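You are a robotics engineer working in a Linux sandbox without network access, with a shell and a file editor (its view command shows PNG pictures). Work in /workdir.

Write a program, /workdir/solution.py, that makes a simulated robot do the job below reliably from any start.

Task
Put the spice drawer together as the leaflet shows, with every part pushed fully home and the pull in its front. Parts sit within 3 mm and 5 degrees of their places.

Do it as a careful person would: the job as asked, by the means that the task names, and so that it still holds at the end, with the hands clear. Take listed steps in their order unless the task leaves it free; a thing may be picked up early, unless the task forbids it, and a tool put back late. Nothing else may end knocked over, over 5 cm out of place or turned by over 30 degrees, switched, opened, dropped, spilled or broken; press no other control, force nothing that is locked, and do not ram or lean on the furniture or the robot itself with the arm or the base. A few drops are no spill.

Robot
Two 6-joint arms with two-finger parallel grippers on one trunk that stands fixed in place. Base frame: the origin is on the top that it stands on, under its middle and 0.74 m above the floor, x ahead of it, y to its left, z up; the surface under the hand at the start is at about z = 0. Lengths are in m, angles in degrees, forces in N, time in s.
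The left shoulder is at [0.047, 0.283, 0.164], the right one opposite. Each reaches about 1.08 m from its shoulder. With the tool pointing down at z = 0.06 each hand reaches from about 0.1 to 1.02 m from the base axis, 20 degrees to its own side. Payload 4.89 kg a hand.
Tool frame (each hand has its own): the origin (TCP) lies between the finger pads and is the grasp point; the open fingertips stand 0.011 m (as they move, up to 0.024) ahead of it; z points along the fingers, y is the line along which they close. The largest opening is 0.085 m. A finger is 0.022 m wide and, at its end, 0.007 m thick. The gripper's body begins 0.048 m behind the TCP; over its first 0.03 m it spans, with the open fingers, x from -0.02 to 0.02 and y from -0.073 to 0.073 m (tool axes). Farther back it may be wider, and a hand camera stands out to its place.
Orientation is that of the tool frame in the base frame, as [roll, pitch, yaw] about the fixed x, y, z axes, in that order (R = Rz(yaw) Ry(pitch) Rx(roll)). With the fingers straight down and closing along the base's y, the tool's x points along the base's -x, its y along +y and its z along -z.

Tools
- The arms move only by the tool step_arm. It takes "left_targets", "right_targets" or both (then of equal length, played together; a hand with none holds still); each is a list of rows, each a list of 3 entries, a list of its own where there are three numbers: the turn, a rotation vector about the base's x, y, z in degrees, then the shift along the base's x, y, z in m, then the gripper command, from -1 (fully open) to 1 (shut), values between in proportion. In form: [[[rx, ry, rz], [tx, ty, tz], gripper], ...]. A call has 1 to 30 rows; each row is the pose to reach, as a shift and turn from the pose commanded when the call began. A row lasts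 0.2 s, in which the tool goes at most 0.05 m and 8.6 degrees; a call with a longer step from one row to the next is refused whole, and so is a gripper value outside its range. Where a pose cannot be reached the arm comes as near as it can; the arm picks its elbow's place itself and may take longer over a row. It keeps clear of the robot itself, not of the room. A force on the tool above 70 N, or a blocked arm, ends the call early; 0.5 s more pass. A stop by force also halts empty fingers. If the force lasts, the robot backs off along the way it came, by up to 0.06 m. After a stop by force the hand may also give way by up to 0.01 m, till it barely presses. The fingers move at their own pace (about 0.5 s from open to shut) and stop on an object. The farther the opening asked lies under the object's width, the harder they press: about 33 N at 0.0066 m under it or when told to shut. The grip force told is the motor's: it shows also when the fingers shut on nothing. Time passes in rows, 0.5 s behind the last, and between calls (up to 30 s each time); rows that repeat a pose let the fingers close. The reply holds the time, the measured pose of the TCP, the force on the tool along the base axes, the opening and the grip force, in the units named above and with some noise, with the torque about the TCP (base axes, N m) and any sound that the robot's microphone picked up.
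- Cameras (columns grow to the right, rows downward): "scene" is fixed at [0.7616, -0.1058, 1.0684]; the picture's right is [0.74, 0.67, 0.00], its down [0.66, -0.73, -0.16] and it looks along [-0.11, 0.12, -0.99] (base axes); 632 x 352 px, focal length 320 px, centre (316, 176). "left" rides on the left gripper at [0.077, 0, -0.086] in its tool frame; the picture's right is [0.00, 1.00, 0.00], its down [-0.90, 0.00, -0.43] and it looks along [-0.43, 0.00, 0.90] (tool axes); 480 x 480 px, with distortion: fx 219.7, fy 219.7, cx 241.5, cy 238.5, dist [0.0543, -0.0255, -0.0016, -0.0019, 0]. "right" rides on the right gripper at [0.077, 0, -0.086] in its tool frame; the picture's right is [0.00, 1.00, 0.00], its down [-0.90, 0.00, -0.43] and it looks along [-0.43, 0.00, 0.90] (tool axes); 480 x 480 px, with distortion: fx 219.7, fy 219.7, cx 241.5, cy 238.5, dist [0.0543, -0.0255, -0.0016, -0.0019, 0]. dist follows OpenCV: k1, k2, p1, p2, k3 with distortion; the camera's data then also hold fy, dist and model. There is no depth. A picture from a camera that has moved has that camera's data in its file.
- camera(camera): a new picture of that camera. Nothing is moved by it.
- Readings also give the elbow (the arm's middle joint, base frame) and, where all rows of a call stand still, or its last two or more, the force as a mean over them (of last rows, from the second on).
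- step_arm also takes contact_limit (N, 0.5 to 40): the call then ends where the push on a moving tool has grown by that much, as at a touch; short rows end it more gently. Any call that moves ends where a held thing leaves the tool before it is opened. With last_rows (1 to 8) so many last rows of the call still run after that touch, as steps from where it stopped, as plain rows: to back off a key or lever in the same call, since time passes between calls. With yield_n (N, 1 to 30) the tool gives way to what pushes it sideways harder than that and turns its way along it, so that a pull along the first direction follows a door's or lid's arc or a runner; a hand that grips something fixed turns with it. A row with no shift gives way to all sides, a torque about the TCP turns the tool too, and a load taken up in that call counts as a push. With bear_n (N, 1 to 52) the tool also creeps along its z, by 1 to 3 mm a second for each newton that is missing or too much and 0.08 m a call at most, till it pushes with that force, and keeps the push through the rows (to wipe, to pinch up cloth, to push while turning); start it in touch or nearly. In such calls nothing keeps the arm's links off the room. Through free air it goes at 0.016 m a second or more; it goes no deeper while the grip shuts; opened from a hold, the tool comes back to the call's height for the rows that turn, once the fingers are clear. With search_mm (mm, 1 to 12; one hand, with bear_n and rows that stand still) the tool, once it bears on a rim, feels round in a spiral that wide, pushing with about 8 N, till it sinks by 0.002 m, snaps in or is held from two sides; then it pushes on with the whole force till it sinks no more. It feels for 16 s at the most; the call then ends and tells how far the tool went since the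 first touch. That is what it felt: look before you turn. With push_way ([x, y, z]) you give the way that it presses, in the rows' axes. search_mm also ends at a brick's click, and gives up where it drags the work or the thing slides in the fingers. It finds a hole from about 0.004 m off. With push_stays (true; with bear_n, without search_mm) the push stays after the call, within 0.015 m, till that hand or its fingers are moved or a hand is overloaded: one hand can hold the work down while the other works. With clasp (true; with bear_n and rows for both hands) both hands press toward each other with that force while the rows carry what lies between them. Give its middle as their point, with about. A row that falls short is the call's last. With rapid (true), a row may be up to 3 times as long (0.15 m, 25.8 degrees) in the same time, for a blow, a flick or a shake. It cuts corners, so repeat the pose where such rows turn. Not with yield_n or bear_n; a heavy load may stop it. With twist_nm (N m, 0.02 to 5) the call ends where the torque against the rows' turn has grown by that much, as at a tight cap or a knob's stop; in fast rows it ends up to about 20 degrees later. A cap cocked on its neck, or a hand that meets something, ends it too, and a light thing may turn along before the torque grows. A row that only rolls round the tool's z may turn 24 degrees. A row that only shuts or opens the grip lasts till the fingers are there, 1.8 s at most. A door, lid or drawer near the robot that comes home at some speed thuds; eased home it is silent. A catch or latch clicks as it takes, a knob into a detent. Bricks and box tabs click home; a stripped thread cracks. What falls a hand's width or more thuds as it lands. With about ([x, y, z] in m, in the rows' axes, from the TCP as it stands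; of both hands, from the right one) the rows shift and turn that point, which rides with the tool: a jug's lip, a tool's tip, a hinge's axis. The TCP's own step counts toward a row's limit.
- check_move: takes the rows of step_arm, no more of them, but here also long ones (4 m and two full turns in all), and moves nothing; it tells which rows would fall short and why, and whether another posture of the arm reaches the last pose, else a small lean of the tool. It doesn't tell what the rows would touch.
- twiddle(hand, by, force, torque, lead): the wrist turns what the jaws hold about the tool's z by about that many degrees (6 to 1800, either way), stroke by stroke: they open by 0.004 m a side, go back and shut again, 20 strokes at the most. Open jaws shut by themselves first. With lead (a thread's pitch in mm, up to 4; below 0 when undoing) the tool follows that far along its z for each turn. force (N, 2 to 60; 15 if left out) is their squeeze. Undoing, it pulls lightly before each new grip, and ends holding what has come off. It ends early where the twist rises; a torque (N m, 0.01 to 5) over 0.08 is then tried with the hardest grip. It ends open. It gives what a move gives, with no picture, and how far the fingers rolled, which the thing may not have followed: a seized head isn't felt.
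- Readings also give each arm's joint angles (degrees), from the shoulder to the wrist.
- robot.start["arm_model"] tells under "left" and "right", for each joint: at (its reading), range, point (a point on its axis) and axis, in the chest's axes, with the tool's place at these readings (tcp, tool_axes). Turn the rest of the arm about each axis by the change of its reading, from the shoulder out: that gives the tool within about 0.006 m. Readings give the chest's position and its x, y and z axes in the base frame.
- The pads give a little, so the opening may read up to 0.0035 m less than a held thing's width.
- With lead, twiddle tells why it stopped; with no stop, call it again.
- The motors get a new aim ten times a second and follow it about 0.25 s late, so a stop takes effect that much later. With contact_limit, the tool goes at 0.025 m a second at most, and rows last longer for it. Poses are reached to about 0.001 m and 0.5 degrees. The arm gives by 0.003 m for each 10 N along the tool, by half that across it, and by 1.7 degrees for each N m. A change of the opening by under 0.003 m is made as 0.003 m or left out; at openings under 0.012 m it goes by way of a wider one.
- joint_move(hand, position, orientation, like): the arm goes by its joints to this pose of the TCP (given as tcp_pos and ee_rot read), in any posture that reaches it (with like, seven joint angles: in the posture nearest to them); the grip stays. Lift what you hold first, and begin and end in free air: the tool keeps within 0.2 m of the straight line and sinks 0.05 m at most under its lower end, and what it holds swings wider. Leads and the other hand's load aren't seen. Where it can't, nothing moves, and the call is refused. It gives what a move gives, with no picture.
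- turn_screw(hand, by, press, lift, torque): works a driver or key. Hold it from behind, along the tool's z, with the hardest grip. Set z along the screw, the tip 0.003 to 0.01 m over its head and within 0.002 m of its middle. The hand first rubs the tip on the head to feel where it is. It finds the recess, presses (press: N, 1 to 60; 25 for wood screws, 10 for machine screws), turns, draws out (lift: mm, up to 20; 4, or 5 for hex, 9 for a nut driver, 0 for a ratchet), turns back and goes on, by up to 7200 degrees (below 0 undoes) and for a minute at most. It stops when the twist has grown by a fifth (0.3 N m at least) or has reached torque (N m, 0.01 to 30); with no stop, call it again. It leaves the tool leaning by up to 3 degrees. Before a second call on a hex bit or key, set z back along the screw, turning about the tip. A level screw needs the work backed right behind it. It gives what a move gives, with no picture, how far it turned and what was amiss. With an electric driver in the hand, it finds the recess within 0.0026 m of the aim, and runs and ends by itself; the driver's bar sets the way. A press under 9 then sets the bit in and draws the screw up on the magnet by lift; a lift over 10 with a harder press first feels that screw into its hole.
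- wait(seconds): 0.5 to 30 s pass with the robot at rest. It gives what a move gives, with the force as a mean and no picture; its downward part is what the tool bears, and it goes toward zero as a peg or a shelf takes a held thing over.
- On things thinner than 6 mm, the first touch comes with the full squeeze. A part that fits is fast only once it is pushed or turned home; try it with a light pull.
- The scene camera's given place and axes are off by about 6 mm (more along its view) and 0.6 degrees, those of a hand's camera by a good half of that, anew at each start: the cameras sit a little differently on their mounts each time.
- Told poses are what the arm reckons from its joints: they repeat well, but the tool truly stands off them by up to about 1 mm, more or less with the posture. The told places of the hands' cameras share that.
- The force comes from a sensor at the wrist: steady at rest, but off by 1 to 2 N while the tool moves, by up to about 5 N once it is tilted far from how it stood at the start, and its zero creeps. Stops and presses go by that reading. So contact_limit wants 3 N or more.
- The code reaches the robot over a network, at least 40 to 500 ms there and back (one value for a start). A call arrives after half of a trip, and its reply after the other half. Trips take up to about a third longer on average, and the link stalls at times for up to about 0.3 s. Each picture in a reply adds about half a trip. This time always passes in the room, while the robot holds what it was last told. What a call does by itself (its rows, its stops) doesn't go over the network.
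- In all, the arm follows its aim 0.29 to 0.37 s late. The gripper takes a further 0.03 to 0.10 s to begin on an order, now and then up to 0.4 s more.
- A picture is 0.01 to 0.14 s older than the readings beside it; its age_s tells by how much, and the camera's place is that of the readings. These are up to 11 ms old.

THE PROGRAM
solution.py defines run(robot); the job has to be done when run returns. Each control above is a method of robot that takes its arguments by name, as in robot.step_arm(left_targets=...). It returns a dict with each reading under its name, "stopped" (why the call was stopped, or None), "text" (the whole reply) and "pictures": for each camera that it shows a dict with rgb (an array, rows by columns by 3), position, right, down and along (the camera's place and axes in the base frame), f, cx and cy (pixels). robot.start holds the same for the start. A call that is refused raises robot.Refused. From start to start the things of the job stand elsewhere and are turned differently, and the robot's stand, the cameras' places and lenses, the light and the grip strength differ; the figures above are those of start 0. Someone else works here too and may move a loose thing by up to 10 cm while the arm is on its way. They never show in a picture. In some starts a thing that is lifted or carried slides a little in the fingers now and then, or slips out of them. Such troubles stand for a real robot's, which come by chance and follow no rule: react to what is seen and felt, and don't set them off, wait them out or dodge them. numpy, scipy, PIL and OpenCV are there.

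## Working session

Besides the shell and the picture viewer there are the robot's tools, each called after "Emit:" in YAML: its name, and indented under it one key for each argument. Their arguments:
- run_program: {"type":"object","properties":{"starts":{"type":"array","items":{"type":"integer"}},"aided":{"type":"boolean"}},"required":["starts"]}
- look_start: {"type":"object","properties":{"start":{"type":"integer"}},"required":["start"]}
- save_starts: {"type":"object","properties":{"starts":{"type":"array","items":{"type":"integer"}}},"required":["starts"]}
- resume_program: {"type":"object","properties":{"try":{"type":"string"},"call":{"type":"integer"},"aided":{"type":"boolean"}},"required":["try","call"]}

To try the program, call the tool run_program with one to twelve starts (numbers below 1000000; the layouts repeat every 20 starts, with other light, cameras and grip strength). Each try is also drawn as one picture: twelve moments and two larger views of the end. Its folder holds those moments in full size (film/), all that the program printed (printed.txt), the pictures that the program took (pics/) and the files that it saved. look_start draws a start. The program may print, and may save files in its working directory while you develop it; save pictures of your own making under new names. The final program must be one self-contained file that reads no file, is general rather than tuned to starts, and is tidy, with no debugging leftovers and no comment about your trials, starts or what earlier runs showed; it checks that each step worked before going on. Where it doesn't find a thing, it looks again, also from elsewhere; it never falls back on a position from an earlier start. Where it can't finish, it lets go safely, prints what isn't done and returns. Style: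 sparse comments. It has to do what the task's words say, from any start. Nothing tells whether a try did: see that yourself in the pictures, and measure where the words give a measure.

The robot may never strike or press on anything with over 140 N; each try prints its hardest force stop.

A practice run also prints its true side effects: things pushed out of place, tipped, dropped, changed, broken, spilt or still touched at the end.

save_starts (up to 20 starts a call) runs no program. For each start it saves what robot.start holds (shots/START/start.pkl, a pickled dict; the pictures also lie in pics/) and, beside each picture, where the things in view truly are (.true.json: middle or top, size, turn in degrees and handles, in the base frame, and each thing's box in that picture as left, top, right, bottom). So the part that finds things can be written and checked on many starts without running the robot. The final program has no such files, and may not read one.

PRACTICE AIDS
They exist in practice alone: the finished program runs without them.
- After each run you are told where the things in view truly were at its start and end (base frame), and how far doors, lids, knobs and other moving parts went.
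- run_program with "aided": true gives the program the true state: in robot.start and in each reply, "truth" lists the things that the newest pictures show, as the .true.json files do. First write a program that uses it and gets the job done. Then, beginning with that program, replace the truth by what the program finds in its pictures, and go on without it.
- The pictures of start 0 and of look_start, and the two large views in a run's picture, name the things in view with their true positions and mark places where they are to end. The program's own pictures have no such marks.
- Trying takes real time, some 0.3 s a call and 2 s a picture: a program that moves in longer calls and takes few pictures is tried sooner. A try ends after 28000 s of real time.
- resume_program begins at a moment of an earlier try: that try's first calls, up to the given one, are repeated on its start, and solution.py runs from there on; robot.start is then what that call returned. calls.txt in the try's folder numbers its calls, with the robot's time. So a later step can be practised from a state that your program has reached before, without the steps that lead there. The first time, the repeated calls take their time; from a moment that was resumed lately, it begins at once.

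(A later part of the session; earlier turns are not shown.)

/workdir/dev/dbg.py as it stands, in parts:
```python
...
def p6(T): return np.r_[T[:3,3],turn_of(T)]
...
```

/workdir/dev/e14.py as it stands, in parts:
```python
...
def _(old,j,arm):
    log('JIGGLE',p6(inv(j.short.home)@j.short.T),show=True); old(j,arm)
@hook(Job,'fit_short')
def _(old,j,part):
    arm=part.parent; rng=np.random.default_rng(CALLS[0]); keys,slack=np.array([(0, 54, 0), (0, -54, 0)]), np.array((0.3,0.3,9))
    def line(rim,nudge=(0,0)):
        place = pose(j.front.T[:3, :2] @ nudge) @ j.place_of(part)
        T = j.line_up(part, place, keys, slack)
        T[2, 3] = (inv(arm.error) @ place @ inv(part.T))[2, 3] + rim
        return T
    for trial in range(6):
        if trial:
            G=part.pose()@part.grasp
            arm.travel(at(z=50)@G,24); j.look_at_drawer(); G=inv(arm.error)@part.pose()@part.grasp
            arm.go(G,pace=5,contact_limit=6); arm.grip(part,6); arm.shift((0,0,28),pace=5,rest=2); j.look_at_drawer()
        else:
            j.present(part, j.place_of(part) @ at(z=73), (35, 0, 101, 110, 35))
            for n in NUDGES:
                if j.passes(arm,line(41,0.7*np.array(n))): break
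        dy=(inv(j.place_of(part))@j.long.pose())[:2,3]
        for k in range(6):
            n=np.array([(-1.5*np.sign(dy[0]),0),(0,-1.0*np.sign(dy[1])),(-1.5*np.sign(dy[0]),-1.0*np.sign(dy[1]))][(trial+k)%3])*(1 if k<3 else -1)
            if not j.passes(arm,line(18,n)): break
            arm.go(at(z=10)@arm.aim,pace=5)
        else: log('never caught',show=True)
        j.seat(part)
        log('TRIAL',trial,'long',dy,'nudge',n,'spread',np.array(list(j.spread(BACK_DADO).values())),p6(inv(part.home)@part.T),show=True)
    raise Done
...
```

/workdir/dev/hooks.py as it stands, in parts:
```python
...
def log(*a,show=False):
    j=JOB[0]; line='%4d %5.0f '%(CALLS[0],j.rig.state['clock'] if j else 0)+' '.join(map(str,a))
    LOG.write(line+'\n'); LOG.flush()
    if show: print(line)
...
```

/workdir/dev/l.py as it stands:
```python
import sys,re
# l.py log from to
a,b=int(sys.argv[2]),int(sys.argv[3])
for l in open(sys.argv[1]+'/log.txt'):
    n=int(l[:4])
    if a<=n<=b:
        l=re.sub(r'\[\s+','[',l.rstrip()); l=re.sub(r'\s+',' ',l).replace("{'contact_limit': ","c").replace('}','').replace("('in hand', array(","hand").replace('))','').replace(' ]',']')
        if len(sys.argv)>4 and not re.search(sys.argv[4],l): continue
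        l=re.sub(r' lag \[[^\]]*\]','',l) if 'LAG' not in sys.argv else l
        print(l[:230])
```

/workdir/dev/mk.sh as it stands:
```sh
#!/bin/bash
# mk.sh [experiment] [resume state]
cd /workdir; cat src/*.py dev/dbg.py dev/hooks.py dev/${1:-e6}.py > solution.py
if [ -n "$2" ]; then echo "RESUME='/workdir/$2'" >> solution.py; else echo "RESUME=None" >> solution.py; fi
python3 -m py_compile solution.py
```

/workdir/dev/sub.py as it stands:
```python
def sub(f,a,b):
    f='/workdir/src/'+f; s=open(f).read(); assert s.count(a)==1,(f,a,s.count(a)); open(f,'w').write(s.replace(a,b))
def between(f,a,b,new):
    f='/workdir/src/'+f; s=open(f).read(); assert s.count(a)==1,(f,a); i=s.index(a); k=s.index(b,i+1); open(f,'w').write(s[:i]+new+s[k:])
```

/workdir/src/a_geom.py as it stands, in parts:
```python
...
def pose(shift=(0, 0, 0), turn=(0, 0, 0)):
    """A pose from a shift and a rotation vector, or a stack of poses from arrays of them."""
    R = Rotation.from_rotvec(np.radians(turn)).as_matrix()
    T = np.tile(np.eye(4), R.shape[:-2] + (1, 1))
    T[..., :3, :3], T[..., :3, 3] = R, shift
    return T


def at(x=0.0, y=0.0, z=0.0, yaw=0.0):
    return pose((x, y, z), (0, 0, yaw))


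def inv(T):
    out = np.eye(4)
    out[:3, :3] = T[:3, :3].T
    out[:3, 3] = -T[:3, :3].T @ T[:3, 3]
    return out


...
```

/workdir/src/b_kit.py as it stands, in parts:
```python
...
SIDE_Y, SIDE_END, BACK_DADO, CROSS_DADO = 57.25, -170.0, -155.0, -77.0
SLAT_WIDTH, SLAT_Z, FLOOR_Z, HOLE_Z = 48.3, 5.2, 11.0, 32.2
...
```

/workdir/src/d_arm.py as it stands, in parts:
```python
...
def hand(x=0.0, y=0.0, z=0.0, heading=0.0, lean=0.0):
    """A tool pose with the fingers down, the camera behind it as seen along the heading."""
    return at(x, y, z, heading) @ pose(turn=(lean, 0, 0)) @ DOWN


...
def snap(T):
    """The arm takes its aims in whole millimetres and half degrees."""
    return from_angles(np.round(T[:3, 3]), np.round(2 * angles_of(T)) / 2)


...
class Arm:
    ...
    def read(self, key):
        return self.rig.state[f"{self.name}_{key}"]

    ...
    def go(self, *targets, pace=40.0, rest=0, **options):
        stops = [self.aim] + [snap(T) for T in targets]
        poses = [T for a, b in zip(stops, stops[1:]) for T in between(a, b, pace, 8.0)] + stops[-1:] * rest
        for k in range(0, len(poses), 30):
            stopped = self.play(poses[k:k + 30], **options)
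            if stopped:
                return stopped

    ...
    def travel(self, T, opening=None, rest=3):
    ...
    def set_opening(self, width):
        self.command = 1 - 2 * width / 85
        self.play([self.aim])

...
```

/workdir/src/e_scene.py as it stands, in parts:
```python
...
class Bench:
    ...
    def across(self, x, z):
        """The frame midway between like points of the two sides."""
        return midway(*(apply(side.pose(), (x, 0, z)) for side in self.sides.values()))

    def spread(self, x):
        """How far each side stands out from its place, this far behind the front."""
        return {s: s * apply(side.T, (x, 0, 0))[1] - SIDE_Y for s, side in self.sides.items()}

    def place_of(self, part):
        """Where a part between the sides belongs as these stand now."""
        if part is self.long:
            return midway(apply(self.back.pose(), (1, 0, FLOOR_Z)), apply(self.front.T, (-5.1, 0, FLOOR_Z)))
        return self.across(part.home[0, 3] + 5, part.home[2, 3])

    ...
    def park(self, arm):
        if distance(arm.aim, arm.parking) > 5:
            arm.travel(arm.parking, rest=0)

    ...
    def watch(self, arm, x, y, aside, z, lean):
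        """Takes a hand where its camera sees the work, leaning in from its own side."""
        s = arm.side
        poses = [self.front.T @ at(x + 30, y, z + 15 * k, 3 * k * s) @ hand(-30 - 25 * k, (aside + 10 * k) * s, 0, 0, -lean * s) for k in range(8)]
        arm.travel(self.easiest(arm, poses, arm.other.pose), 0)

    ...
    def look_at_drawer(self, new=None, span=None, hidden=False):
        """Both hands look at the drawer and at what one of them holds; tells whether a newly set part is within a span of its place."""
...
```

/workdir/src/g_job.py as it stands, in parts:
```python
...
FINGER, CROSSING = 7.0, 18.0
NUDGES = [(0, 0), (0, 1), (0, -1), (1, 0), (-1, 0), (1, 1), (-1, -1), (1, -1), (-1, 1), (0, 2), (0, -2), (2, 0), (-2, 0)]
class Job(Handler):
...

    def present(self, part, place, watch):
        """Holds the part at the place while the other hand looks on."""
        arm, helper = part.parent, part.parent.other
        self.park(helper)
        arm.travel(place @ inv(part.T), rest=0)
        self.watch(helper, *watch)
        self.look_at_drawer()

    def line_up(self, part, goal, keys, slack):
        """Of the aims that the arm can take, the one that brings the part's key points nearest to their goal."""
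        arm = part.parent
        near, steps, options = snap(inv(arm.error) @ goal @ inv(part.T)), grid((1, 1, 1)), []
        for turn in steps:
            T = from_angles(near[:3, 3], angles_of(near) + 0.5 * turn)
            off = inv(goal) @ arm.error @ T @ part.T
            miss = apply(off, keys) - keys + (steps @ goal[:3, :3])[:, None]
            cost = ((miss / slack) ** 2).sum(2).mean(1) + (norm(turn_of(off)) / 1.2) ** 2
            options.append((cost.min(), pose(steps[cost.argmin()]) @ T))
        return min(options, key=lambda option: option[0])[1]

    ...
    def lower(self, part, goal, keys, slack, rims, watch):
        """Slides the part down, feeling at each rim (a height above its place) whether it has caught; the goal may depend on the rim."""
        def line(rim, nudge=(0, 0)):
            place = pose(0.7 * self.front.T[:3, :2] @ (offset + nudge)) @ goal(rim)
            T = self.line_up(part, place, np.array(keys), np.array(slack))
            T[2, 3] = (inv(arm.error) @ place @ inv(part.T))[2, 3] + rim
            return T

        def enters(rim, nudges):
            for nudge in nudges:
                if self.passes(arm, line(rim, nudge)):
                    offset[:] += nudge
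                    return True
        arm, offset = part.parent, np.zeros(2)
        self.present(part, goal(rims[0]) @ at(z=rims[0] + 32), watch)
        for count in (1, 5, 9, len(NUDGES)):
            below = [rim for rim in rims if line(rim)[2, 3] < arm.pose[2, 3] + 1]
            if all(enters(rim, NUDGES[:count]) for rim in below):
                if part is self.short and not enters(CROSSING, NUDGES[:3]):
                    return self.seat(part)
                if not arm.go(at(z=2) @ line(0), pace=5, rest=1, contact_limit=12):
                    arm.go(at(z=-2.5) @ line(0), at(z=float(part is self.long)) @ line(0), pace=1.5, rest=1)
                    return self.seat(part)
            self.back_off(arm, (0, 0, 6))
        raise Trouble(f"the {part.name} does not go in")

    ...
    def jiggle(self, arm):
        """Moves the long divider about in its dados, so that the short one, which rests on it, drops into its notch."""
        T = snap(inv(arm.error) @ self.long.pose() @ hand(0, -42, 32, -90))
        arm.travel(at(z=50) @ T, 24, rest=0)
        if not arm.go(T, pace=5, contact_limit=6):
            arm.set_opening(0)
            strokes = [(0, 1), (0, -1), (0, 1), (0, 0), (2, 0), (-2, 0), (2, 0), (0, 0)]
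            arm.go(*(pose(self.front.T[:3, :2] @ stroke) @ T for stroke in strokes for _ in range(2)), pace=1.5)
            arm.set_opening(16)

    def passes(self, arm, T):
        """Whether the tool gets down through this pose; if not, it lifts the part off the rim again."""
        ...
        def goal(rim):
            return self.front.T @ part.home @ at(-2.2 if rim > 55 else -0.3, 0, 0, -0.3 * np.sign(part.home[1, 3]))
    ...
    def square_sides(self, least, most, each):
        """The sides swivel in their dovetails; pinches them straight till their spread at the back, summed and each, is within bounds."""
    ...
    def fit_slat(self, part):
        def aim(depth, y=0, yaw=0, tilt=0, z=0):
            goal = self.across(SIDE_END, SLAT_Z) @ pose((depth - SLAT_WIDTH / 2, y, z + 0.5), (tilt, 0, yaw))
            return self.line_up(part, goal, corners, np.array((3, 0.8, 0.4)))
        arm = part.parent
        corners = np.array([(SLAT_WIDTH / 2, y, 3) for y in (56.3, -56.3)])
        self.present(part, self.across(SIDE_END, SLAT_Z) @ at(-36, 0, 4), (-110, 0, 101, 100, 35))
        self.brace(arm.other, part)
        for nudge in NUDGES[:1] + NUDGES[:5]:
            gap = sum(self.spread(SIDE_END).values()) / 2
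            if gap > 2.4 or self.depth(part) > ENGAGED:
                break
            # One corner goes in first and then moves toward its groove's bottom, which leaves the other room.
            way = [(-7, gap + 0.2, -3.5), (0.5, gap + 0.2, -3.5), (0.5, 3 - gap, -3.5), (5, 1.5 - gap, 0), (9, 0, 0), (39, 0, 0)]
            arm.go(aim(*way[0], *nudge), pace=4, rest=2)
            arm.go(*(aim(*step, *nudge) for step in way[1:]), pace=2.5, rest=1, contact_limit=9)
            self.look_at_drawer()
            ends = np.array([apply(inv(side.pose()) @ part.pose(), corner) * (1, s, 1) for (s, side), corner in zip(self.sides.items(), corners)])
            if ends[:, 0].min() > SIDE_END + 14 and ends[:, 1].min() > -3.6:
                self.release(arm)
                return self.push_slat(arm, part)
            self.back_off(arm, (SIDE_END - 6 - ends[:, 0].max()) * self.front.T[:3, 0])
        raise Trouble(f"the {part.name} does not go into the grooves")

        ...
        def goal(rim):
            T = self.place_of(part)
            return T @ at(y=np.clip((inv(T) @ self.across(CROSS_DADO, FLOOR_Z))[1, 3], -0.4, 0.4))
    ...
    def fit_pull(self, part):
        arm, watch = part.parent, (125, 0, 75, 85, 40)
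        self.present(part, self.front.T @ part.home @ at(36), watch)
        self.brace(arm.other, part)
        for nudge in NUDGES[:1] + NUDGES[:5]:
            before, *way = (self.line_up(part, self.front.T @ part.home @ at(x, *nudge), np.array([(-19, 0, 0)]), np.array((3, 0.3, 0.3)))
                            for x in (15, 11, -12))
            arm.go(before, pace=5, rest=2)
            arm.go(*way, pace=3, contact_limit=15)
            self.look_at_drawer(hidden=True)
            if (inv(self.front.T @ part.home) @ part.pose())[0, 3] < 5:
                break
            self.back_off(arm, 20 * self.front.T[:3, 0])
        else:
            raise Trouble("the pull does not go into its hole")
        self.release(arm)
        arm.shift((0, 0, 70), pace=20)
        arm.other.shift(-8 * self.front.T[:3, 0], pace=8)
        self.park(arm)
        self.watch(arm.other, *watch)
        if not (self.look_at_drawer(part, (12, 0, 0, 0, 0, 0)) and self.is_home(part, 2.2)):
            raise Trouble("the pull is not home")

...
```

Emit:
run_program:
  starts: [84,106]
  aided: true

```text
start 84: the program ran to its end; ended at 747 s after 345 calls; force stops 0; side effects: none; picture: runs/046_start84/film.png
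truly, at the start (base frame, m): left drawer side middle [0.521, -0.215, 0.035], turned 90.0 degrees; right drawer side middle [0.521, 0.105, 0.035], turned 90.0 degrees; cedar bottom slat middle [0.455, -0.355, 0.021], turned 93.0 degrees; cedar bottom slat middle [0.54, -0.355, 0.021], turned 88.0 degrees; cedar bottom slat middle [0.625, -0.355, 0.021], turned 92.0 degrees; ash drawer back middle [0.44, 0.235, 0.035], turned 90.0 degrees; long cherry divider middle [0.5, 0.245, 0.027], turned 90.0 degrees; short cherry divider middle [0.56, 0.235, 0.027], turned 90.0 degrees; turned beech pull middle [0.649, 0.201, 0.022], turned 90.0 degrees; walnut drawer front middle [0.614, -0.055, 0.038], turned 90.0 degrees; spice drawer kit board middle [0.55, -0.055, 0.011], turned 90.0 degrees; spice drawer leaflet middle [0.204, 0.025, 0.133], turned 93.0 degrees
truly, at the end (base frame, m): left drawer side middle [0.538, -0.117, 0.035], turned 91.0 degrees; right drawer side middle [0.535, -0.002, 0.035], turned 91.0 degrees; cedar bottom slat middle [0.494, -0.059, 0.017], turned -89.0 degrees; cedar bottom slat middle [0.591, -0.059, 0.017], turned -89.0 degrees; cedar bottom slat middle [0.543, -0.059, 0.017], turned -89.0 degrees; ash drawer back middle [0.465, -0.061, 0.035], turned 91.0 degrees; long cherry divider middle [0.543, -0.06, 0.038], turned -179.0 degrees; short cherry divider middle [0.543, -0.06, 0.038], turned 91.0 degrees; turned beech pull middle [0.649, 0.201, 0.022], turned 94.0 degrees; walnut drawer front middle [0.625, -0.058, 0.038], turned 91.0 degrees; spice drawer kit board middle [0.55, -0.055, 0.011], turned 90.0 degrees; spice drawer leaflet middle [0.204, 0.025, 0.133], turned 93.0 degrees
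 227   535 JIGGLE [-0.83 -0.31 17.63  0.08  0.01  0.04]
 235   554 TRIAL 0 long [ 0.45 -0.3 ] nudge [-1.5  0. ] spread [1.85 0.7 ] [-0.63  0.26 -0.11  0.04  0.    0.  ]
 257   591 JIGGLE [-0.68 -0.78 17.48  0.43 -0.2   0.02]
 265   610 TRIAL 1 long [ 0.31 -0.17] nudge [-1.5  0. ] spread [0.39 1.89] [-0.62  0.5  -0.16 -0.01 -0.01 -0.06]
 281   636 JIGGLE [ 0.41 -0.58 17.4   0.43 -0.33  0.2 ]
 289   654 TRIAL 2 long [-0.2   0.63] nudge [ 1.5 -1. ] spread [1.57 0.84] [-0.44  0.11 -0.52  0.   -0.2  -0.03]
 305   680 TRIAL 3 long [ 0.17 -0.38] nudge [-1.5  0. ] spread [0.85 1.21] [-0.08 -0.8  -1.41  0.08 -1.44 -0.2 ]
 321   704 TRIAL 4 long [ 0.08 -0.43] nudge [0. 1.] spread [0.72 1.29] [ 0.41 -0.48 -0.04  0.07 -0.07 -0.14]
 337   727 JIGGLE [ 0.29 -0.34 16.72 -0.01 -0.37 -0.13]
 345   746 TRIAL 5 long [-0.51 -0.41] nudge [1.5 1. ] spread [1.45 0.31] [-0.49 -0.02 -0.1   0.16 -0.06 -0.02]

start 106: the program ran to its end; ended at 783 s after 356 calls; force stops 0; side effects: none; picture: runs/046_start106/film.png
truly, at the start (base frame, m): left drawer side middle [0.52, -0.137, 0.035], turned 135.0 degrees; right drawer side middle [0.294, 0.089, 0.035], turned 135.0 degrees; cedar bottom slat middle [0.573, -0.283, 0.021], turned 138.0 degrees; cedar bottom slat middle [0.633, -0.223, 0.021], turned 133.0 degrees; cedar bottom slat middle [0.693, -0.163, 0.021], turned 137.0 degrees; ash drawer back middle [0.145, 0.124, 0.035], turned 135.0 degrees; long cherry divider middle [0.18, 0.173, 0.027], turned 135.0 degrees; short cherry divider middle [0.23, 0.209, 0.027], turned 135.0 degrees; turned beech pull middle [0.317, 0.248, 0.022], turned 135.0 degrees; walnut drawer front middle [0.473, 0.042, 0.038], turned 135.0 degrees; spice drawer leaflet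 middle [0.207, -0.239, 0.133], turned 126.0 degrees; spice drawer kit board middle [0.428, -0.004, 0.011], turned 135.0 degrees
truly, at the end (base frame, m): left drawer side middle [0.465, -0.056, 0.035], turned 135.0 degrees; right drawer side middle [0.382, 0.028, 0.035], turned 133.0 degrees; cedar bottom slat middle [0.428, -0.009, 0.017], turned -45.0 degrees; cedar bottom slat middle [0.393, -0.043, 0.017], turned -45.0 degrees; cedar bottom slat middle [0.463, 0.024, 0.017], turned 135.0 degrees; ash drawer back middle [0.372, -0.067, 0.035], turned 137.0 degrees; long cherry divider middle [0.428, -0.01, 0.038], turned -135.0 degrees; short cherry divider middle [0.429, -0.01, 0.038], turned -45.0 degrees; turned beech pull middle [0.317, 0.248, 0.022], turned 139.0 degrees; walnut drawer front middle [0.487, 0.047, 0.038], turned 135.0 degrees; spice drawer kit board middle [0.428, -0.004, 0.011], turned 135.0 degrees; spice drawer leaflet middle [0.207, -0.239, 0.133], turned 126.0 degrees
 244   581 TRIAL 0 long [-0.02 -0.5 ] nudge [0. 1.] spread [0.43 0.92] [-0.8  -0.42 -0.16  0.03 -0.09  0.05]
 260   605 JIGGLE [ 0.1  -0.06 17.96 -0.37 -0.1  -0.14]
 268   624 TRIAL 1 long [-0.37 -0.44] nudge [0. 1.] spread [3.56 0.63] [ 0.15  0.34 -0.13 -0.05 -0.05 -0.15]
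 284   650 JIGGLE [ 0.04  1.72 16.2  -0.22 -0.53 -0.2 ]
 292   668 TRIAL 2 long [-0.28 -0.66] nudge [1.5 1. ] spread [4.7  0.69] [-0.45  0.17 -0.15 -0.03 -0.01 -0.11]
 308   695 TRIAL 3 long [-0.86 -0.85] nudge [1.5 0. ] spread [4.26 0.84] [ 0.19  0.18 -0.13  0.09 -0.03  0.2 ]
 324   719 JIGGLE [-0.27  3.94 16.21 -0.33 -0.38  0.22]
 332   737 TRIAL 4 long [-0.35 -0.33] nudge [0. 1.] spread [4.86 0.63] [-0.31  5.5  -0.23 -0.09  0.04 -0.06]
 348   764 JIGGLE [ 0.25  3.89 17.41 -0.35 -0.11 -0.63]
 356   782 TRIAL 5 long [-1.05 -0.85] nudge [1.5 1. ] spread [5.01 0.67] [ 0.14  0.58 -0.85 -0.07 -0.66 -0.1 ]
```

```bash
cd /workdir && python3 dev/l.py runs/046_start106 244 292 | grep -v slat | cut -c1-170
```

```text
 244 581 front [72.5 -3.18 9.19 -0.02 0.02 -0.35]
 244 581 right side [-1.02 -0.09 -0.03 0.01 -0.02 -0.19]
 244 581 left side [-0.84 -0.16 -0.04 -0.03 -0.07 0.28]
 244 581 back [-0.53 -0.92 -0.12 0.01 -0.06 -0.02]
 244 581 long divider [-0.87 0.83 0.05 -0.14 0.02 0.36]
 244 581 short divider [-0.8 -0.42 -0.16 0.03 -0.09 0.05]
 244 581 TRIAL 0 long [-0.02 -0.5] nudge [0. 1.] spread [0.43 0.92] [-0.8 -0.42 -0.16 0.03 -0.09 0.05]
 245 585 l 7 at [408.3 3.5 102.] F [0.1 0.7 -0.4] M [-0.11 0.01 0.02] w 24.0
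 247 585 front [72.7 -3.12 9.2 0.02 -0.02 -0.34]
 247 585 right side [-1.03 -0.22 -0.01 -0.08 -0.02 -0.27]
 247 585 left side [-0.9 -0.21 0.01 -0.05 -0.02 0.29]
 247 585 back [-0.63 -0.92 -0.07 -0.01 -0.03 -0.14]
 247 585 long divider [-0.68 1.31 0.01 -0.05 -0.07 0.44]
 247 585 short divider [-0.91 -0.41 -0.03 -0.05 -0.06 0.12]
 248 590 l 10 c6 at [407.9 2.8 53.3] F [0.1 0.1 -0.4] M [-0.01 0.02 0.03] w 24.0
 249 592 l 1 at [407.9 2.8 53.3] F [0.2 0.3 -0.6] M [-0.04 0.03 0.03] w 5.9
 250 594 l 8 at [407.6 2.9 81.2] F [0. 0.5 -1.5] M [-0.05 0. 0.] w 5.9 part [-1.09 -0.11 27.87 -0.05 -0.06 0.12]
 252 594 front [72.62 -3.25 9.18 -0.01 0.03 -0.34]
 252 594 right side [-0.95 -0.22 -0.03 -0.09 -0.02 -0.28]
 252 594 left side [-0.5 -0.18 0.01 -0.02 -0. 0.34]
 252 594 back [-0.73 -0.86 -0.05 0.04 -0.06 -0.13]
 252 594 long divider [-0.67 1.1 0.06 -0.1 0.02 0.49]
 252 594 short divider hand[-0.1 , -0.04, 0.62, -0.28, 0.39, -0.05]
 253 598 l 6 c5 at [407. 4.1 73.3] F [0.1 -0.2 -0.4] M [0.01 0. 0.01] w 5.9 part [-0.6 0.87 20.31 -0.6 0.19 0.46]
 254 600 l 5 c5 at [407.5 4. 70.7] F [0.2 0.5 0.2] M [-0.08 0.02 0.01] w 5.9 part [-0.31 0.39 17.75 -0.7 0.19 0.46] stopped in row 3 (left hand): the force on the tool ch
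 255 601 l 2 at [408.1 4. 73.5] F [-0.7 -0.2 -1.1] M [-0.05 0.05 -0.02] w 5.9 part [0.11 0.03 20.51 -0.6 0.19 0.46]
 257 604 l 1 at [408.4 4. 74.6] F [-0.1 0.3 -0.9] M [-0.04 -0.02 0.] w 16.1
 258 605 l 5 at [407.9 4.1 133.9] F [0.6 0.1 -1.7] M [-0.01 0.09 -0.01] w 16.1
 260 605 front [72.81 -2.88 9.15 0.01 -0.07 -0.11]
 260 605 right side [-0.25 -0.24 -0.01 -0.03 -0. -0.71]
 260 605 left side [-0.07 -0.43 -0.01 -0.08 0.01 0.1]
 260 605 back [-0.48 -0.42 -0.01 0.02 -0.01 -0.01]
 260 605 long divider [-0.54 0.31 0.08 -0.09 -0.09 0.17]
 260 605 short divider [0.1 -0.06 17.96 -0.37 -0.1 -0.14]
 260 605 JIGGLE [0.1 -0.06 17.96 -0.37 -0.1 -0.14]
 261 611 l 15 at [453.9 17.6 102.] F [0.1 0.5 -0.4] M [-0.07 0. 0.03] w 24.0
 262 614 l 10 c6 at [454.3 16.8 51.8] F [0. 0.5 -0.5] M [-0.07 -0.01 0.02] w 24.0
 263 616 l 1 at [454.3 16.8 51.8] F [0.1 0.6 -0.6] M [-0.08 0. 0.02] w 5.9
 264 620 l 20 at [454.4 17.6 51.8] F [-0.1 0. -0.9] M [-0.03 0.02 0.] w 5.9
 265 622 l 1 at [453.5 17.6 51.7] F [0.6 0.4 -0.3] M [-0.04 0.08 0.] w 16.1
 266 624 l 5 at [453.7 17.1 111.8] F [0.2 0.6 -1.4] M [-0.08 0.04 0.] w 16.1
 268 624 front [73.56 -3.8 9.13 -0.02 -0.05 0.03]
 268 624 right side [-0.08 0.21 -0.03 -0.12 -0.04 -1.24]
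 268 624 left side [-0.39 -0.02 0. 0.02 0. 0.23]
 268 624 back [-0.72 0.43 -0.04 -0.03 -0.02 -0.03]
 268 624 long divider [0.07 0.02 -0.06 -0.07 -0.11 -0.09]
 268 624 short divider [0.15 0.34 -0.13 -0.05 -0.05 -0.15]
 268 624 TRIAL 1 long [-0.37 -0.44] nudge [0. 1.] spread [3.56 0.63] [0.15 0.34 -0.13 -0.05 -0.05 -0.15]
 269 630 l 18 at [409.8 3.8 102.2] F [0. 0.9 -0.5] M [-0.14 0. 0.02] w 24.0
 271 630 front [73.24 -4.05 9.15 -0.01 -0.02 0.05]
 271 630 right side [-0.14 -0.16 -0.04 -0.02 0.01 -1.23]
 271 630 left side [-0.38 -0.21 0.03 -0.02 0.01 0.25]
 271 630 back [-0.65 -0.06 -0.01 0.02 -0.04 -0.25]
 271 630 long divider [-0.3 0.1 0.06 -0.05 -0.01 0.16]
 271 630 short divider [0.02 0.45 -0.02 -0.03 -0.05 -0.1]
 272 635 l 11 c6 at [409. 3.2 51.5] F [0.3 0. -0.2] M [-0.01 0.05 0.02] w 24.0
 273 636 l 1 at [409. 3.2 51.8] F [0.4 0.2 0.2] M [-0.02 0.06 0.02] w 5.9
 274 639 l 8 at [408.9 3.1 79.9] F [0.4 0.9 -1.5] M [-0.12 0.06 0.01] w 5.9 part [-0.18 0.44 28.08 -0.03 -0.05 -0.1]
 276 639 front [73.2 -3.98 9.18 0.03 0.03 0.03]
 276 639 right side [-0.18 -0.16 -0.04 -0.08 -0.02 -1.2]
 276 639 left side [-0.36 -0.1 0.02 0.05 0.01 0.3]
 276 639 back [-0.52 -0.01 -0.04 0.02 -0.06 -0.18]
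 276 639 long divider [-0.18 0.55 0.07 -0.07 -0.03 0.14]
 276 639 short divider hand[-0.34, -0.07, -0.48, -0.34, 0.14, -0.08]
 277 643 l 6 c5 at [408.5 5.1 71.7] F [-0.4 -0.2 -0.7] M [-0.13 0.03 -0.01] w 5.9 part [0.89 1.89 20.03 -0.28 -0.1 -0.14]
 278 644 l 5 c5 at [408.6 5. 69.3] F [0.1 0.4 0.3] M [-0.11 0.01 0.] w 5.9 part [0.94 1.75 17.63 -0.28 -0.1 -0.04] stopped in row 3 (left hand): the force on the tool cha
 279 646 l 2 at [408.7 5.2 72.3] F [-0.2 0.4 -1.] M [-0.05 -0.02 0.01] w 5.9 part [1.14 1.82 20.63 -0.28 -0.1 -0.04]
 281 648 l 1 at [408.7 5.2 72.2] F [-0.2 0.5 -0.9] M [-0.07 -0.04 0.01] w 16.1
 282 650 l 5 at [408.8 5.2 132.2] F [-0.3 0.5 -1.2] M [-0.09 -0.05 0.01] w 16.1
 284 650 front [73.79 -4.05 9.16 0. 0.01 -0.1]
 284 650 right side [0.04 -0.04 -0.06 0.01 -0.03 -1.05]
 284 650 left side [-0.18 -0.13 0.03 0.07 0.01 0.35]
 284 650 back [-0.35 -0.28 -0.01 -0. -0.04 -0.11]
 284 650 long divider [-0.31 0.4 0.04 -0.06 -0.12 0.22]
 284 650 short divider [0.04 1.72 16.2 -0.22 -0.53 -0.2]
 284 650 JIGGLE [0.04 1.72 16.2 -0.22 -0.53 -0.2]
 285 656 l 15 at [455.2 16.9 101.9] F [0.3 0.4 -0.2] M [-0.05 0.05 0.01] w 24.0
 286 659 l 10 c6 at [455.2 16.6 52.2] F [0.5 0.8 -0.6] M [-0.11 0.08 0.01] w 24.0
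 287 660 l 1 at [455.2 16.6 52.3] F [0.3 0.9 -0.5] M [-0.11 0.03 0.01] w 5.9
 288 665 l 20 at [455. 16.7 52.3] F [0. 0.4 -0.8] M [-0.04 0. 0.01] w 5.9
 289 666 l 1 at [455.1 16.7 52.2] F [-0.2 0.4 -0.8] M [-0.05 -0.05 0.02] w 16.1
 290 668 l 5 at [455. 17. 112.4] F [-0.6 0.7 -1.3] M [-0.11 -0.08 0.01] w 16.1
 292 668 front [75.18 -4.65 9.16 -0.03 -0.05 0.02]
 292 668 right side [-0.09 0.19 -0.07 -0.06 -0.06 -1.67]
 292 668 left side [-0.48 0.06 -0.01 -0.03 -0.04 0.28]
 292 668 back [-1.09 0.68 -0.1 -0.04 -0.03 0.44]
 292 668 long divider [0.12 0.73 -0.08 -0.07 -0.1 -0.11]
 292 668 short divider [-0.45 0.17 -0.15 -0.03 -0.01 -0.11]
 292 668 TRIAL 2 long [-0.28 -0.66] nudge [1.5 1.] spread [4.7 0.69] [-0.45 0.17 -0.15 -0.03 -0.01 -0.11]
```

```bash
cd /workdir && python3 - <<'EOF'
exec(open('dev/sub.py').read())
between('g_job.py','''    def present(self, part, place, watch):''','''    def line_up''','''    def present(self, arm, T, watch, opening=None):
        """Takes a hand to the pose, where it and the other hand look at the work."""
        self.park(arm.other)
        arm.travel(T, opening, rest=0)
        self.watch(arm.other, *watch)
        self.look_at_drawer()

''')
sub('g_job.py','self.present(part, goal(rims[0]) @ at(z=rims[0] + 32), watch)','self.present(arm, goal(rims[0]) @ at(z=rims[0] + 32) @ inv(part.T), watch)')
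sub('g_job.py','self.present(part, self.across(SIDE_END, SLAT_Z) @ at(-36, 0, 4), (-110','self.present(arm, self.across(SIDE_END, SLAT_Z) @ at(-36, 0, 4) @ inv(part.T), (-110')
sub('g_job.py','self.present(part, self.front.T @ part.home @ at(36), watch)','self.present(arm, self.front.T @ part.home @ at(36) @ inv(part.T), watch)')
sub('g_job.py','not enters(CROSSING, NUDGES[:3])','not self.passes(arm, line(CROSSING))')
between('g_job.py','''        T = snap(inv(arm.error) @ self.long.pose() @ hand(0, -42, 32, -90))''','''        if not arm.go(T, pace=5, contact_limit=6):
            arm.set_opening(0)
            strokes''','''        grasp = hand(0, -42, 32, -90)
        self.square_sides(-0.3, 2.8, 2)
        self.present(arm, at(z=50) @ self.long.pose() @ grasp, (35, 0, 101, 110, 35), 24)
        T = snap(inv(arm.error) @ self.long.pose() @ grasp)
''')
s=open('dev/e14.py').read().replace("j.present(part, j.place_of(part) @ at(z=73), (35","j.present(arm, j.place_of(part) @ at(z=73)@inv(part.T), (35").replace('-1.0*np.sign(dy[1])','-0.7*np.sign(dy[1])')
s=s.replace("log('JIGGLE',p6(inv(j.short.home)@j.short.T),show=True)","log('JIGGLE',p6(inv(j.short.home)@j.short.T)[:3],np.array(list(j.spread(BACK_DADO).values())),show=True)")
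s=s.replace("        if trial:\n","        if trial:\n            j.square_sides(-1.5,2.2,1.3)\n").replace("arm.travel(at(z=50)@G,24); j.look_at_drawer()","j.present(arm,at(z=50)@G,(35,0,101,110,35),24)")
open('dev/e14.py','w').write(s)
EOF
dev/mk.sh e14
```

```text
(no output)
```

Emit:
run_program:
  starts: [106,119]
  aided: true

```text
start 106: the program ran to its end; ended at 2022 s after 851 calls; force stops 0; side effects: none; picture: runs/047_start106/film.png
truly, at the start (base frame, m): left drawer side middle [0.52, -0.137, 0.035], turned 135.0 degrees; right drawer side middle [0.294, 0.089, 0.035], turned 135.0 degrees; cedar bottom slat middle [0.573, -0.283, 0.021], turned 138.0 degrees; cedar bottom slat middle [0.633, -0.223, 0.021], turned 133.0 degrees; cedar bottom slat middle [0.693, -0.163, 0.021], turned 137.0 degrees; ash drawer back middle [0.145, 0.124, 0.035], turned 135.0 degrees; long cherry divider middle [0.18, 0.173, 0.027], turned 135.0 degrees; short cherry divider middle [0.23, 0.209, 0.027], turned 135.0 degrees; turned beech pull middle [0.317, 0.248, 0.022], turned 135.0 degrees; walnut drawer front middle [0.473, 0.042, 0.038], turned 135.0 degrees; spice drawer leaflet middle [0.207, -0.239, 0.133], turned 126.0 degrees; spice drawer kit board middle [0.428, -0.004, 0.011], turned 135.0 degrees
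truly, at the end (base frame, m): left drawer side middle [0.46, -0.051, 0.035], turned 135.0 degrees; right drawer side middle [0.376, 0.033, 0.035], turned 131.0 degrees; cedar bottom slat middle [0.388, -0.04, 0.015], turned -47.0 degrees; cedar bottom slat middle [0.458, 0.028, 0.017], turned -46.0 degrees; cedar bottom slat middle [0.423, -0.006, 0.017], turned 134.0 degrees; ash drawer back middle [0.365, -0.058, 0.035], turned 133.0 degrees; long cherry divider middle [0.422, -0.005, 0.038], turned -137.0 degrees; short cherry divider middle [0.422, -0.005, 0.038], turned 136.0 degrees; turned beech pull middle [0.317, 0.248, 0.022], turned 139.0 degrees
 252   612 JIGGLE [-0.11 -1.3  16.89] [-1.2   2.07]
 277   664 TRIAL 0 long [-0.11 -0.03] nudge [1.5 0. ] spread [0.55 1.07] [-0.35  0.16 -0.12 -0.07  0.04  0.14]
 295   698 JIGGLE [-0.65 -1.47 17.44] [0.54 2.1 ]
 320   750 TRIAL 1 long [-0.62  0.18] nudge [ 0.  -0.7] spread [2.   1.09] [-0.24  0.25 -0.08 -0.06 -0.04  0.07]
 341   795 TROUBLE the short divider has slid in the fingers
 390   910 TROUBLE the short divider slipped out of the fingers
 438  1044 JIGGLE [ 0.41 -1.76 17.09] [-0.1   1.93]
 452  1076 TRIAL 0 long [-0.26  0.74] nudge [1.5 0. ] spread [0.83 2.16] [-0.18  0.3  -0.08  0.09  0.05 -0.11]
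 481  1133 TRIAL 1 long [0.01 0.31] nudge [ 0.  -0.7] spread [0.59 1.62] [ 0.18 -2.26  0.1  -0.    0.   -0.13]
 541  1238 JIGGLE [-0.69 -2.78 16.89] [2.46 4.69]
 611  1376 TROUBLE the sides do not stand square
 675  1592 TROUBLE the drawer is not as it was
 710  1680 TROUBLE the drawer is not as it was
 756  1790 TROUBLE the drawer is not as it was
 802  1901 TROUBLE the drawer is not as it was
 848  2011 TROUBLE the drawer is not as it was

start 119: the program ran to its end; ended at 1130 s after 469 calls; force stops 0; side effects: none; picture: runs/047_start119/film.png
truly, at the start (base frame, m): left drawer side middle [0.521, -0.265, 0.035], turned 90.0 degrees; right drawer side middle [0.521, 0.055, 0.035], turned 90.0 degrees; cedar bottom slat middle [0.455, -0.405, 0.021], turned 93.0 degrees; cedar bottom slat middle [0.54, -0.405, 0.021], turned 88.0 degrees; cedar bottom slat middle [0.625, -0.405, 0.021], turned 92.0 degrees; ash drawer back middle [0.44, 0.185, 0.035], turned 90.0 degrees; long cherry divider middle [0.5, 0.195, 0.027], turned 90.0 degrees; short cherry divider middle [0.56, 0.185, 0.027], turned 90.0 degrees; turned beech pull middle [0.649, 0.151, 0.022], turned 90.0 degrees; spice drawer leaflet middle [0.204, -0.042, 0.133], turned 77.0 degrees; walnut drawer front middle [0.614, -0.105, 0.038], turned 90.0 degrees; spice drawer kit board middle [0.55, -0.105, 0.011], turned 90.0 degrees
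truly, at the end (base frame, m): left drawer side middle [0.533, -0.162, 0.035], turned 92.0 degrees; right drawer side middle [0.53, -0.048, 0.035], turned 91.0 degrees; cedar bottom slat middle [0.49, -0.106, 0.017], turned -88.0 degrees; cedar bottom slat middle [0.587, -0.104, 0.017], turned -88.0 degrees; cedar bottom slat middle [0.538, -0.105, 0.017], turned -88.0 degrees; ash drawer back middle [0.461, -0.107, 0.035], turned 92.0 degrees; long cherry divider middle [0.538, -0.105, 0.038], turned -179.0 degrees; short cherry divider middle [0.538, -0.105, 0.038], turned 92.0 degrees; turned beech pull middle [0.649, 0.151, 0.022], turned 94.0 degrees; walnut drawer front middle [0.621, -0.103, 0.038], turned 92.0 degrees; spice drawer kit board middle [0.55, -0.105, 0.011], turned 90.0 degrees; spice drawer leaflet middle [0.235, -0.042, 0.133], turned 84.0 degrees
 205   530 TROUBLE the long divider slipped out of the fingers
 274   718 JIGGLE [ 0.57 -0.54 18.35] [ 1.16 -0.32]
 288   750 TRIAL 0 long [-0.05 -0.41] nudge [1.5 0. ] spread [0.09 0.58] [-0.8   0.27 -0.15  0.06 -0.03  0.12]
 306   786 JIGGLE [-0.2  -0.35 17.86] [0.34 1.01]
 320   818 TRIAL 1 long [ 0.34 -0.13] nudge [0.  0.7] spread [0.48 1.  ] [-0.15  0.06 -0.05  0.09 -0.27  0.1 ]
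 338   854 JIGGLE [-0.18 -0.16 18.23] [1.33 0.46]
 352   887 TRIAL 2 long [ 0.17 -0.11] nudge [-1.5  0.7] spread [0.64 0.72] [-0.66 -0.54 -0.06  0.06 -0.14  0.14]
 373   928 TRIAL 3 long [ 0.39 -0.27] nudge [0.  0.7] spread [0.94 0.46] [-0.    0.44  0.03 -0.09 -0.03 -0.08]
 393   964 JIGGLE [ 0.59 -3.42 17.87] [0.72 1.05]
 407   997 TRIAL 4 long [-0.48  0.5 ] nudge [ 0.  -0.7] spread [-0.13  1.68] [-0.29 -0.19 -0.08 -0.08 -0.23  0.01]
 469  1128 TRIAL 5 long [0.58 0.42] nudge [-1.5 -0.7] spread [0.16 0.15] [-0.32 -0.37 -0.25  0.08 -0.47  0.12]
```

```bash
cd /workdir && grep -E "NEAR|TRUE spice" runs/047_start119/log.txt | cut -c1-200; python3 dev/l.py runs/047_start106 481 545 | grep -v -E "slat|look" | cut -c1-170
```

```text
  53   151 TRUE spice drawer leaflet [230. -41. 133.] yaw 82.0 tilt 0
  78   212 NEAR leaflet 3 link 0 row 13/18 (end 3) [ 541.   -406.    150.   -129.48 -125.04   -0.  ]
  81   218 NEAR leaflet 3 link 0 row 10/10 (end 3) [ 540.   -405.     37.   -129.48 -125.04    0.  ]
  84   228 NEAR leaflet 3 link 0 row 1/27 (end 76) [ 540.   -405.     85.33  129.48  125.04   -0.  ]
 119   315 NEAR leaflet 2 link 1 row 21/29 (end 3) [ 608.18 -364.82  150.     95.93  152.31   -0.  ]
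 122   320 NEAR leaflet 3 link 1 row 3/10 (end 3) [ 625.   -405.     67.   -125.04 -129.48    0.  ]
 125   330 NEAR leaflet 2 link 1 row 5/26 (end 76) [ 605.   -377.91  150.    106.15  145.37    0.  ]
 149   399 NEAR leaflet -4 link 0 row 26/30 (end -4) [ 456.   -406.    150.   -123.9  -130.57   -0.  ]
 153   406 NEAR leaflet -3 link 0 row 6/10 (end -3) [ 455.   -405.     52.    123.9   130.57    0.  ]
 156   416 NEAR leaflet -3 link 0 row 3/27 (end 74) [ 455.   -405.    150.    123.9   130.57    0.  ]
 481 1133 front [77.33 -2.23 9.18 0.02 0.03 -1.14]
 481 1133 right side [-0.04 -0.06 0.03 0.01 0.02 -0.24]
 481 1133 left side [-0.13 -0.22 -0.01 -0.14 -0.02 0.52]
 481 1133 back [0.06 0.32 -0.02 -0.02 -0.03 -0.05]
 481 1133 long divider [0.15 0.25 0.06 -0.05 0.07 0.]
 481 1133 short divider [0.18 -2.26 0.1 -0. 0. -0.13]
 481 1133 TRIAL 1 long [0.01 0.31] nudge [0. -0.7] spread [0.59 1.62] [0.18 -2.26 0.1 -0. 0. -0.13]
 482 1139 l 16 at [329.4 239.5 640.3] F [-0.4 0.6 -1.1] M [-0.07 -0.06 -0.01] w 16.1
 483 1140 r 1 at [569. -34. 149.8] F [1.9 1.3 3.1] M [-0.35 0.03 0.22] w 0.0
 485 1144 r 10 at [425.8 -86. 110.6] F [0.3 0. 1.2] M [-0.02 0.04 -0.01] w 29.9
 487 1144 front [77.1 -2.57 9.28 -0.03 -0.02 -1.11]
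 487 1144 right side [0.31 -0.13 -0.01 0.17 -0.01 -0.25]
 487 1144 left side [0.28 0.18 0.02 -0.01 0.02 0.55]
 487 1144 back [0.91 0.42 0.02 0.03 0. -0.09]
 487 1144 long divider [0.28 0.36 0.01 -0. 0.03 0.02]
 487 1144 short divider [-0.42 -1.25 0.01 -0. -0.02 -0.08]
 488 1148 r 8 c6 at [425.1 -87.1 71.7] F [0.4 0.5 1.] M [-0.07 0.07 0.05] w 29.9
 489 1150 r 1 at [425.1 -87.2 71.8] F [0.4 -0.2 1.2] M [-0.03 0.05 0.02] w 9.9
 490 1151 r 1 at [425.1 -87.2 71.8] F [0.3 0.3 0.9] M [-0.05 0.06 0.01] w 26.0
 491 1152 r 3 at [424.4 -87.4 132.1] F [0.2 -0.1 0.4] M [0.01 0.04 0.] w 26.0
 492 1157 l 18 at [443.1 113.6 139.1] F [0.2 -0.2 0.] M [0.02 0.04 0.01] w 0.0
 494 1157 front [77.5 -2.37 9.3 -0.09 0.04 -1.23]
 494 1157 right side [0.04 -0.12 -0.04 0.02 -0.07 -0.2]
 494 1157 left side [0.09 -0.2 -0. -0.15 -0.01 0.41]
 494 1157 back [0.63 0.09 -0.01 0.04 -0.04 -0.02]
 494 1157 long divider [-0.04 0.52 0.01 -0.04 -0.14 0.]
 494 1157 short divider [-0.52 -1.29 -0.01 0.04 -0.04 0.12]
 495 1163 l 15 at [329.3 239.9 639.6] F [-0.1 0.4 -1.1] M [-0.05 -0.02 0.] w 0.0
 496 1165 r 6 at [426.1 -86.2 111.] F [0.2 0.1 1.] M [-0.04 0.02 0.04] w 29.9
 498 1165 front [77.23 -2.41 9.29 -0.02 0. -1.13]
 498 1165 right side [0.3 -0.14 -0. 0.14 -0. -0.23]
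 498 1165 left side [0.2 0.21 0.02 0.04 0.05 0.41]
 498 1165 back [0.95 0.34 0.03 -0.01 0.01 -0.01]
 498 1165 long divider [0.13 0.58 0.01 -0.03 -0. 0.11]
 498 1165 short divider [-0.68 -1.17 0.02 0. -0.02 0.08]
 499 1169 r 8 c6 at [425.3 -87. 72.] F [0.6 -0.2 1.] M [0.01 0.06 0.04] w 29.9
 500 1171 r 1 at [425.2 -87. 72.1] F [0.1 -0.3 1.5] M [-0.01 0.07 0.04] w 9.9
 501 1172 r 1 at [425.2 -87. 72.1] F [1. 0.2 1.] M [-0.04 0.13 0.02] w 26.0
 502 1174 r 3 at [425. -87.2 132.1] F [0.4 0.2 0.3] M [-0.03 0.04 -0.01] w 26.0
 503 1178 l 18 at [442.6 115.1 138.9] F [1.1 -0.3 -0.2] M [0.02 0.13 -0.04] w 0.0
 505 1178 front [77.47 -2.41 9.31 -0.07 0.06 -1.22]
 505 1178 right side [-0.01 -0.15 0.01 -0.05 0.01 -0.21]
 505 1178 left side [0.1 -0.37 -0. -0.2 -0.01 0.33]
 505 1178 back [0.67 0.16 0.02 -0. -0.07 -0.07]
 505 1178 long divider [-0.05 0.46 0.02 -0.04 -0.07 -0.01]
 505 1178 short divider [-1.25 -1.39 0.01 0.03 -0.05 0.69]
 506 1184 r 16 at [329.4 -239.8 639.6] F [0.2 0. 0.5] M [-0.01 0.02 0.] w 26.0
 507 1188 l 15 at [409.4 6.8 101.8] F [0.1 0.8 0.] M [-0.1 0. 0.01] w 24.0
 508 1193 r 20 at [563.1 -23.6 134.2] F [1.5 0.5 2.9] M [-0.24 -0.04 0.18] w 0.0
 510 1193 front [77.58 -2.18 9.17 0.03 0.04 -1.03]
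 510 1193 right side [-0. -0.23 0.02 -0.07 -0.02 -0.37]
 510 1193 left side [0.14 -0.36 0.03 -0.1 0.07 0.35]
 510 1193 back [-0.24 0.6 0.03 -0.01 -0.06 -0.33]
 510 1193 long divider [0.05 0.24 0.04 -0.06 -0.15 -0.11]
 510 1193 short divider [-0.12 -1.18 0.02 -0.02 -0.04 0.03]
 511 1198 l 11 c6 at [411. 6.8 51.6] F [-0.7 0.5 -0.1] M [-0.05 -0.09 0.01] w 24.0
 512 1200 l 1 at [411. 6.8 51.8] F [-0.5 0.3 -0.3] M [-0.05 -0.07 0.01] w 5.5
 513 1202 l 8 at [410.8 6.8 79.7] F [-0.5 0.7 -1.3] M [-0.07 -0.07 -0.01] w 5.5 part [-0.33 -1. 27.92 -0.02 -0.04 0.03]
 515 1202 front [77.29 -2.19 9.21 0.03 0.08 -0.98]
 515 1202 right side [-0.91 -0.17 -0.05 -0.1 -0.08 -0.48]
 515 1202 left side [-0.51 -0.21 0.01 -0.08 -0. 0.4]
 515 1202 back [-0.79 0.69 -0.09 -0.02 -0.08 0.19]
 515 1202 long divider [0.21 0.81 0.04 -0.06 -0.17 -0.12]
 515 1202 short divider hand[7.18, -0.17, -3.41, -0.22, -6.85, 0.1]
 516 1205 l 6 c5 at [414. 5.1 76.5] F [-0.7 0.7 -1.3] M [-0.08 -0.09 0.01] w 5.5 part [0.04 0.05 29.29 -3.91 0.11 0.12] stopped in row 3 (left hand): the force on the too
 517 1207 l 2 at [413.8 4.4 80.2] F [-0.5 0.6 -1.5] M [-0.06 -0.08 0.] w 5.5 part [-0.6 -0.31 32.99 -3.91 0.11 0.12]
 519 1209 l 1 at [413.8 4.4 80.2] F [-0.5 0.7 -1.4] M [-0.07 -0.08 0.] w 16.1
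 520 1211 l 5 at [413.5 4.1 140.] F [-0.6 0.7 -1.4] M [-0.08 -0.07 -0.01] w 16.1
 522 1211 front [77.41 -2.94 9.16 -0. 0.09 -0.6]
 522 1211 right side [-0.85 -0.14 -0.02 0.05 -0.05 -0.89]
 522 1211 left side [-0.12 -0.06 -0.02 -0. -0.04 1.84]
 522 1211 back [-0.78 0.07 -0.09 -0.01 -0.04 0.05]
 522 1211 long divider [1.13 1.1 0.03 -0.01 0.17 -0.86]
 522 1211 short divider [-0.31 -0.24 13.95 0.06 -0.54 0.76]
 523 1215 l 4 at [410.7 6.9 103.6] F [-0.1 0.7 -0.7] M [-0.09 -0.01 0.02] w 0.0
 524 1216 l 7 c15 at [411. 6.6 97.9] F [-0.7 0.5 1.2] M [-0.04 -0.09 0.02] w 0.0 stopped in row 5 (left hand): the force on the tool changed by as much as was asked; the 
 525 1218 l 6 at [410.8 7.1 157.9] F [-0.1 0.9 -0.7] M [-0.11 -0.01 0.] w 0.0
 527 1218 front [77.35 -3.05 9.17 -0. -0. -0.6]
 527 1218 right side [-0.81 -0.15 0.02 0.03 -0.03 -0.93]
 527 1218 left side [0.01 -0.08 -0.03 -0.09 -0.07 1.74]
 527 1218 back [-0.74 0.17 -0.09 -0.02 -0.02 0.07]
 527 1218 long divider [1.01 0.94 0.03 -0. 0.13 -0.88]
 527 1218 short divider [-0.39 -0.13 14.84 0.09 -0.08 0.88]
 528 1222 l 1 at [410.8 7.1 157.8] F [-0.3 0.8 -1.] M [-0.1 -0.05 -0.01] w 0.0
 530 1224 l 4 at [410.9 7.6 104.6] F [-0.6 0.6 -0.6] M [-0.06 -0.08 0.02] w 0.0
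 531 1226 l 7 c15 at [411.3 7.7 97.8] F [-0.8 0.7 1.5] M [-0.06 -0.09 0.] w 0.0 stopped in row 5 (left hand): the force on the tool changed by as much as was asked; the c
 532 1228 l 6 at [410.8 8.2 157.7] F [-0.3 0.7 -1.2] M [-0.09 -0.05 -0.01] w 0.0
 534 1228 front [77.39 -3.11 9.17 -0. 0.01 -0.58]
 534 1228 right side [-0.69 -0.05 -0.03 0.12 -0.03 -0.92]
 534 1228 left side [-0.13 -0.09 -0.01 -0.05 -0.01 1.75]
 534 1228 back [-0.69 0.27 -0.04 -0.02 -0.03 0.01]
 534 1228 long divider [1.04 0.96 0.05 -0.04 0.06 -0.93]
 534 1228 short divider [-0.27 -0.07 14.74 0.1 -0.19 0.79]
 535 1231 l 1 at [410.9 8.2 157.6] F [-0.2 0.5 -1.2] M [-0.06 -0.04 -0.01] w 0.0
 537 1234 l 4 at [411.2 6.9 104.5] F [-0.4 0.6 -0.2] M [-0.08 -0.06 0.01] w 0.0
 538 1236 l 7 c15 at [411.4 6.8 98.1] F [-0.7 0.8 1.] M [-0.08 -0.07 0.01] w 0.0 stopped in row 5 (left hand): the force on the tool changed by as much as was asked; the 
 539 1238 l 5 at [411.2 7. 157.6] F [-0.6 0.6 -1.2] M [-0.07 -0.1 -0.01] w 0.0
 541 1238 front [77.34 -3.02 9.17 0.01 -0. -0.55]
 541 1238 right side [-0.76 -0.19 -0. 0.01 -0.03 -0.98]
 541 1238 left side [-0.04 -0.09 -0.04 -0.07 -0.08 1.7]
 541 1238 back [-0.8 0.37 -0.07 -0.03 -0.02 -0.01]
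 541 1238 long divider [0.97 0.79 0.04 -0.03 0.07 -0.91]
 541 1238 short divider [-0.69 -2.78 16.89 -0.02 0.5 0.83]
 541 1238 JIGGLE [-0.69 -2.78 16.89] [2.46 4.69]
 542 1241 l 1 at [411.2 7. 157.5] F [-0.5 0.4 -1.1] M [-0.04 -0.07 0.] w 0.0
 544 1246 l 16 at [330.2 240.1 640.2] F [-0.4 0.4 -0.8] M [-0.04 -0.06 0.01] w 0.0
 545 1247 r 1 at [570.2 -31.9 149.9] F [1.4 1.3 3.3] M [-0.37 -0.06 0.19] w 0.0
```

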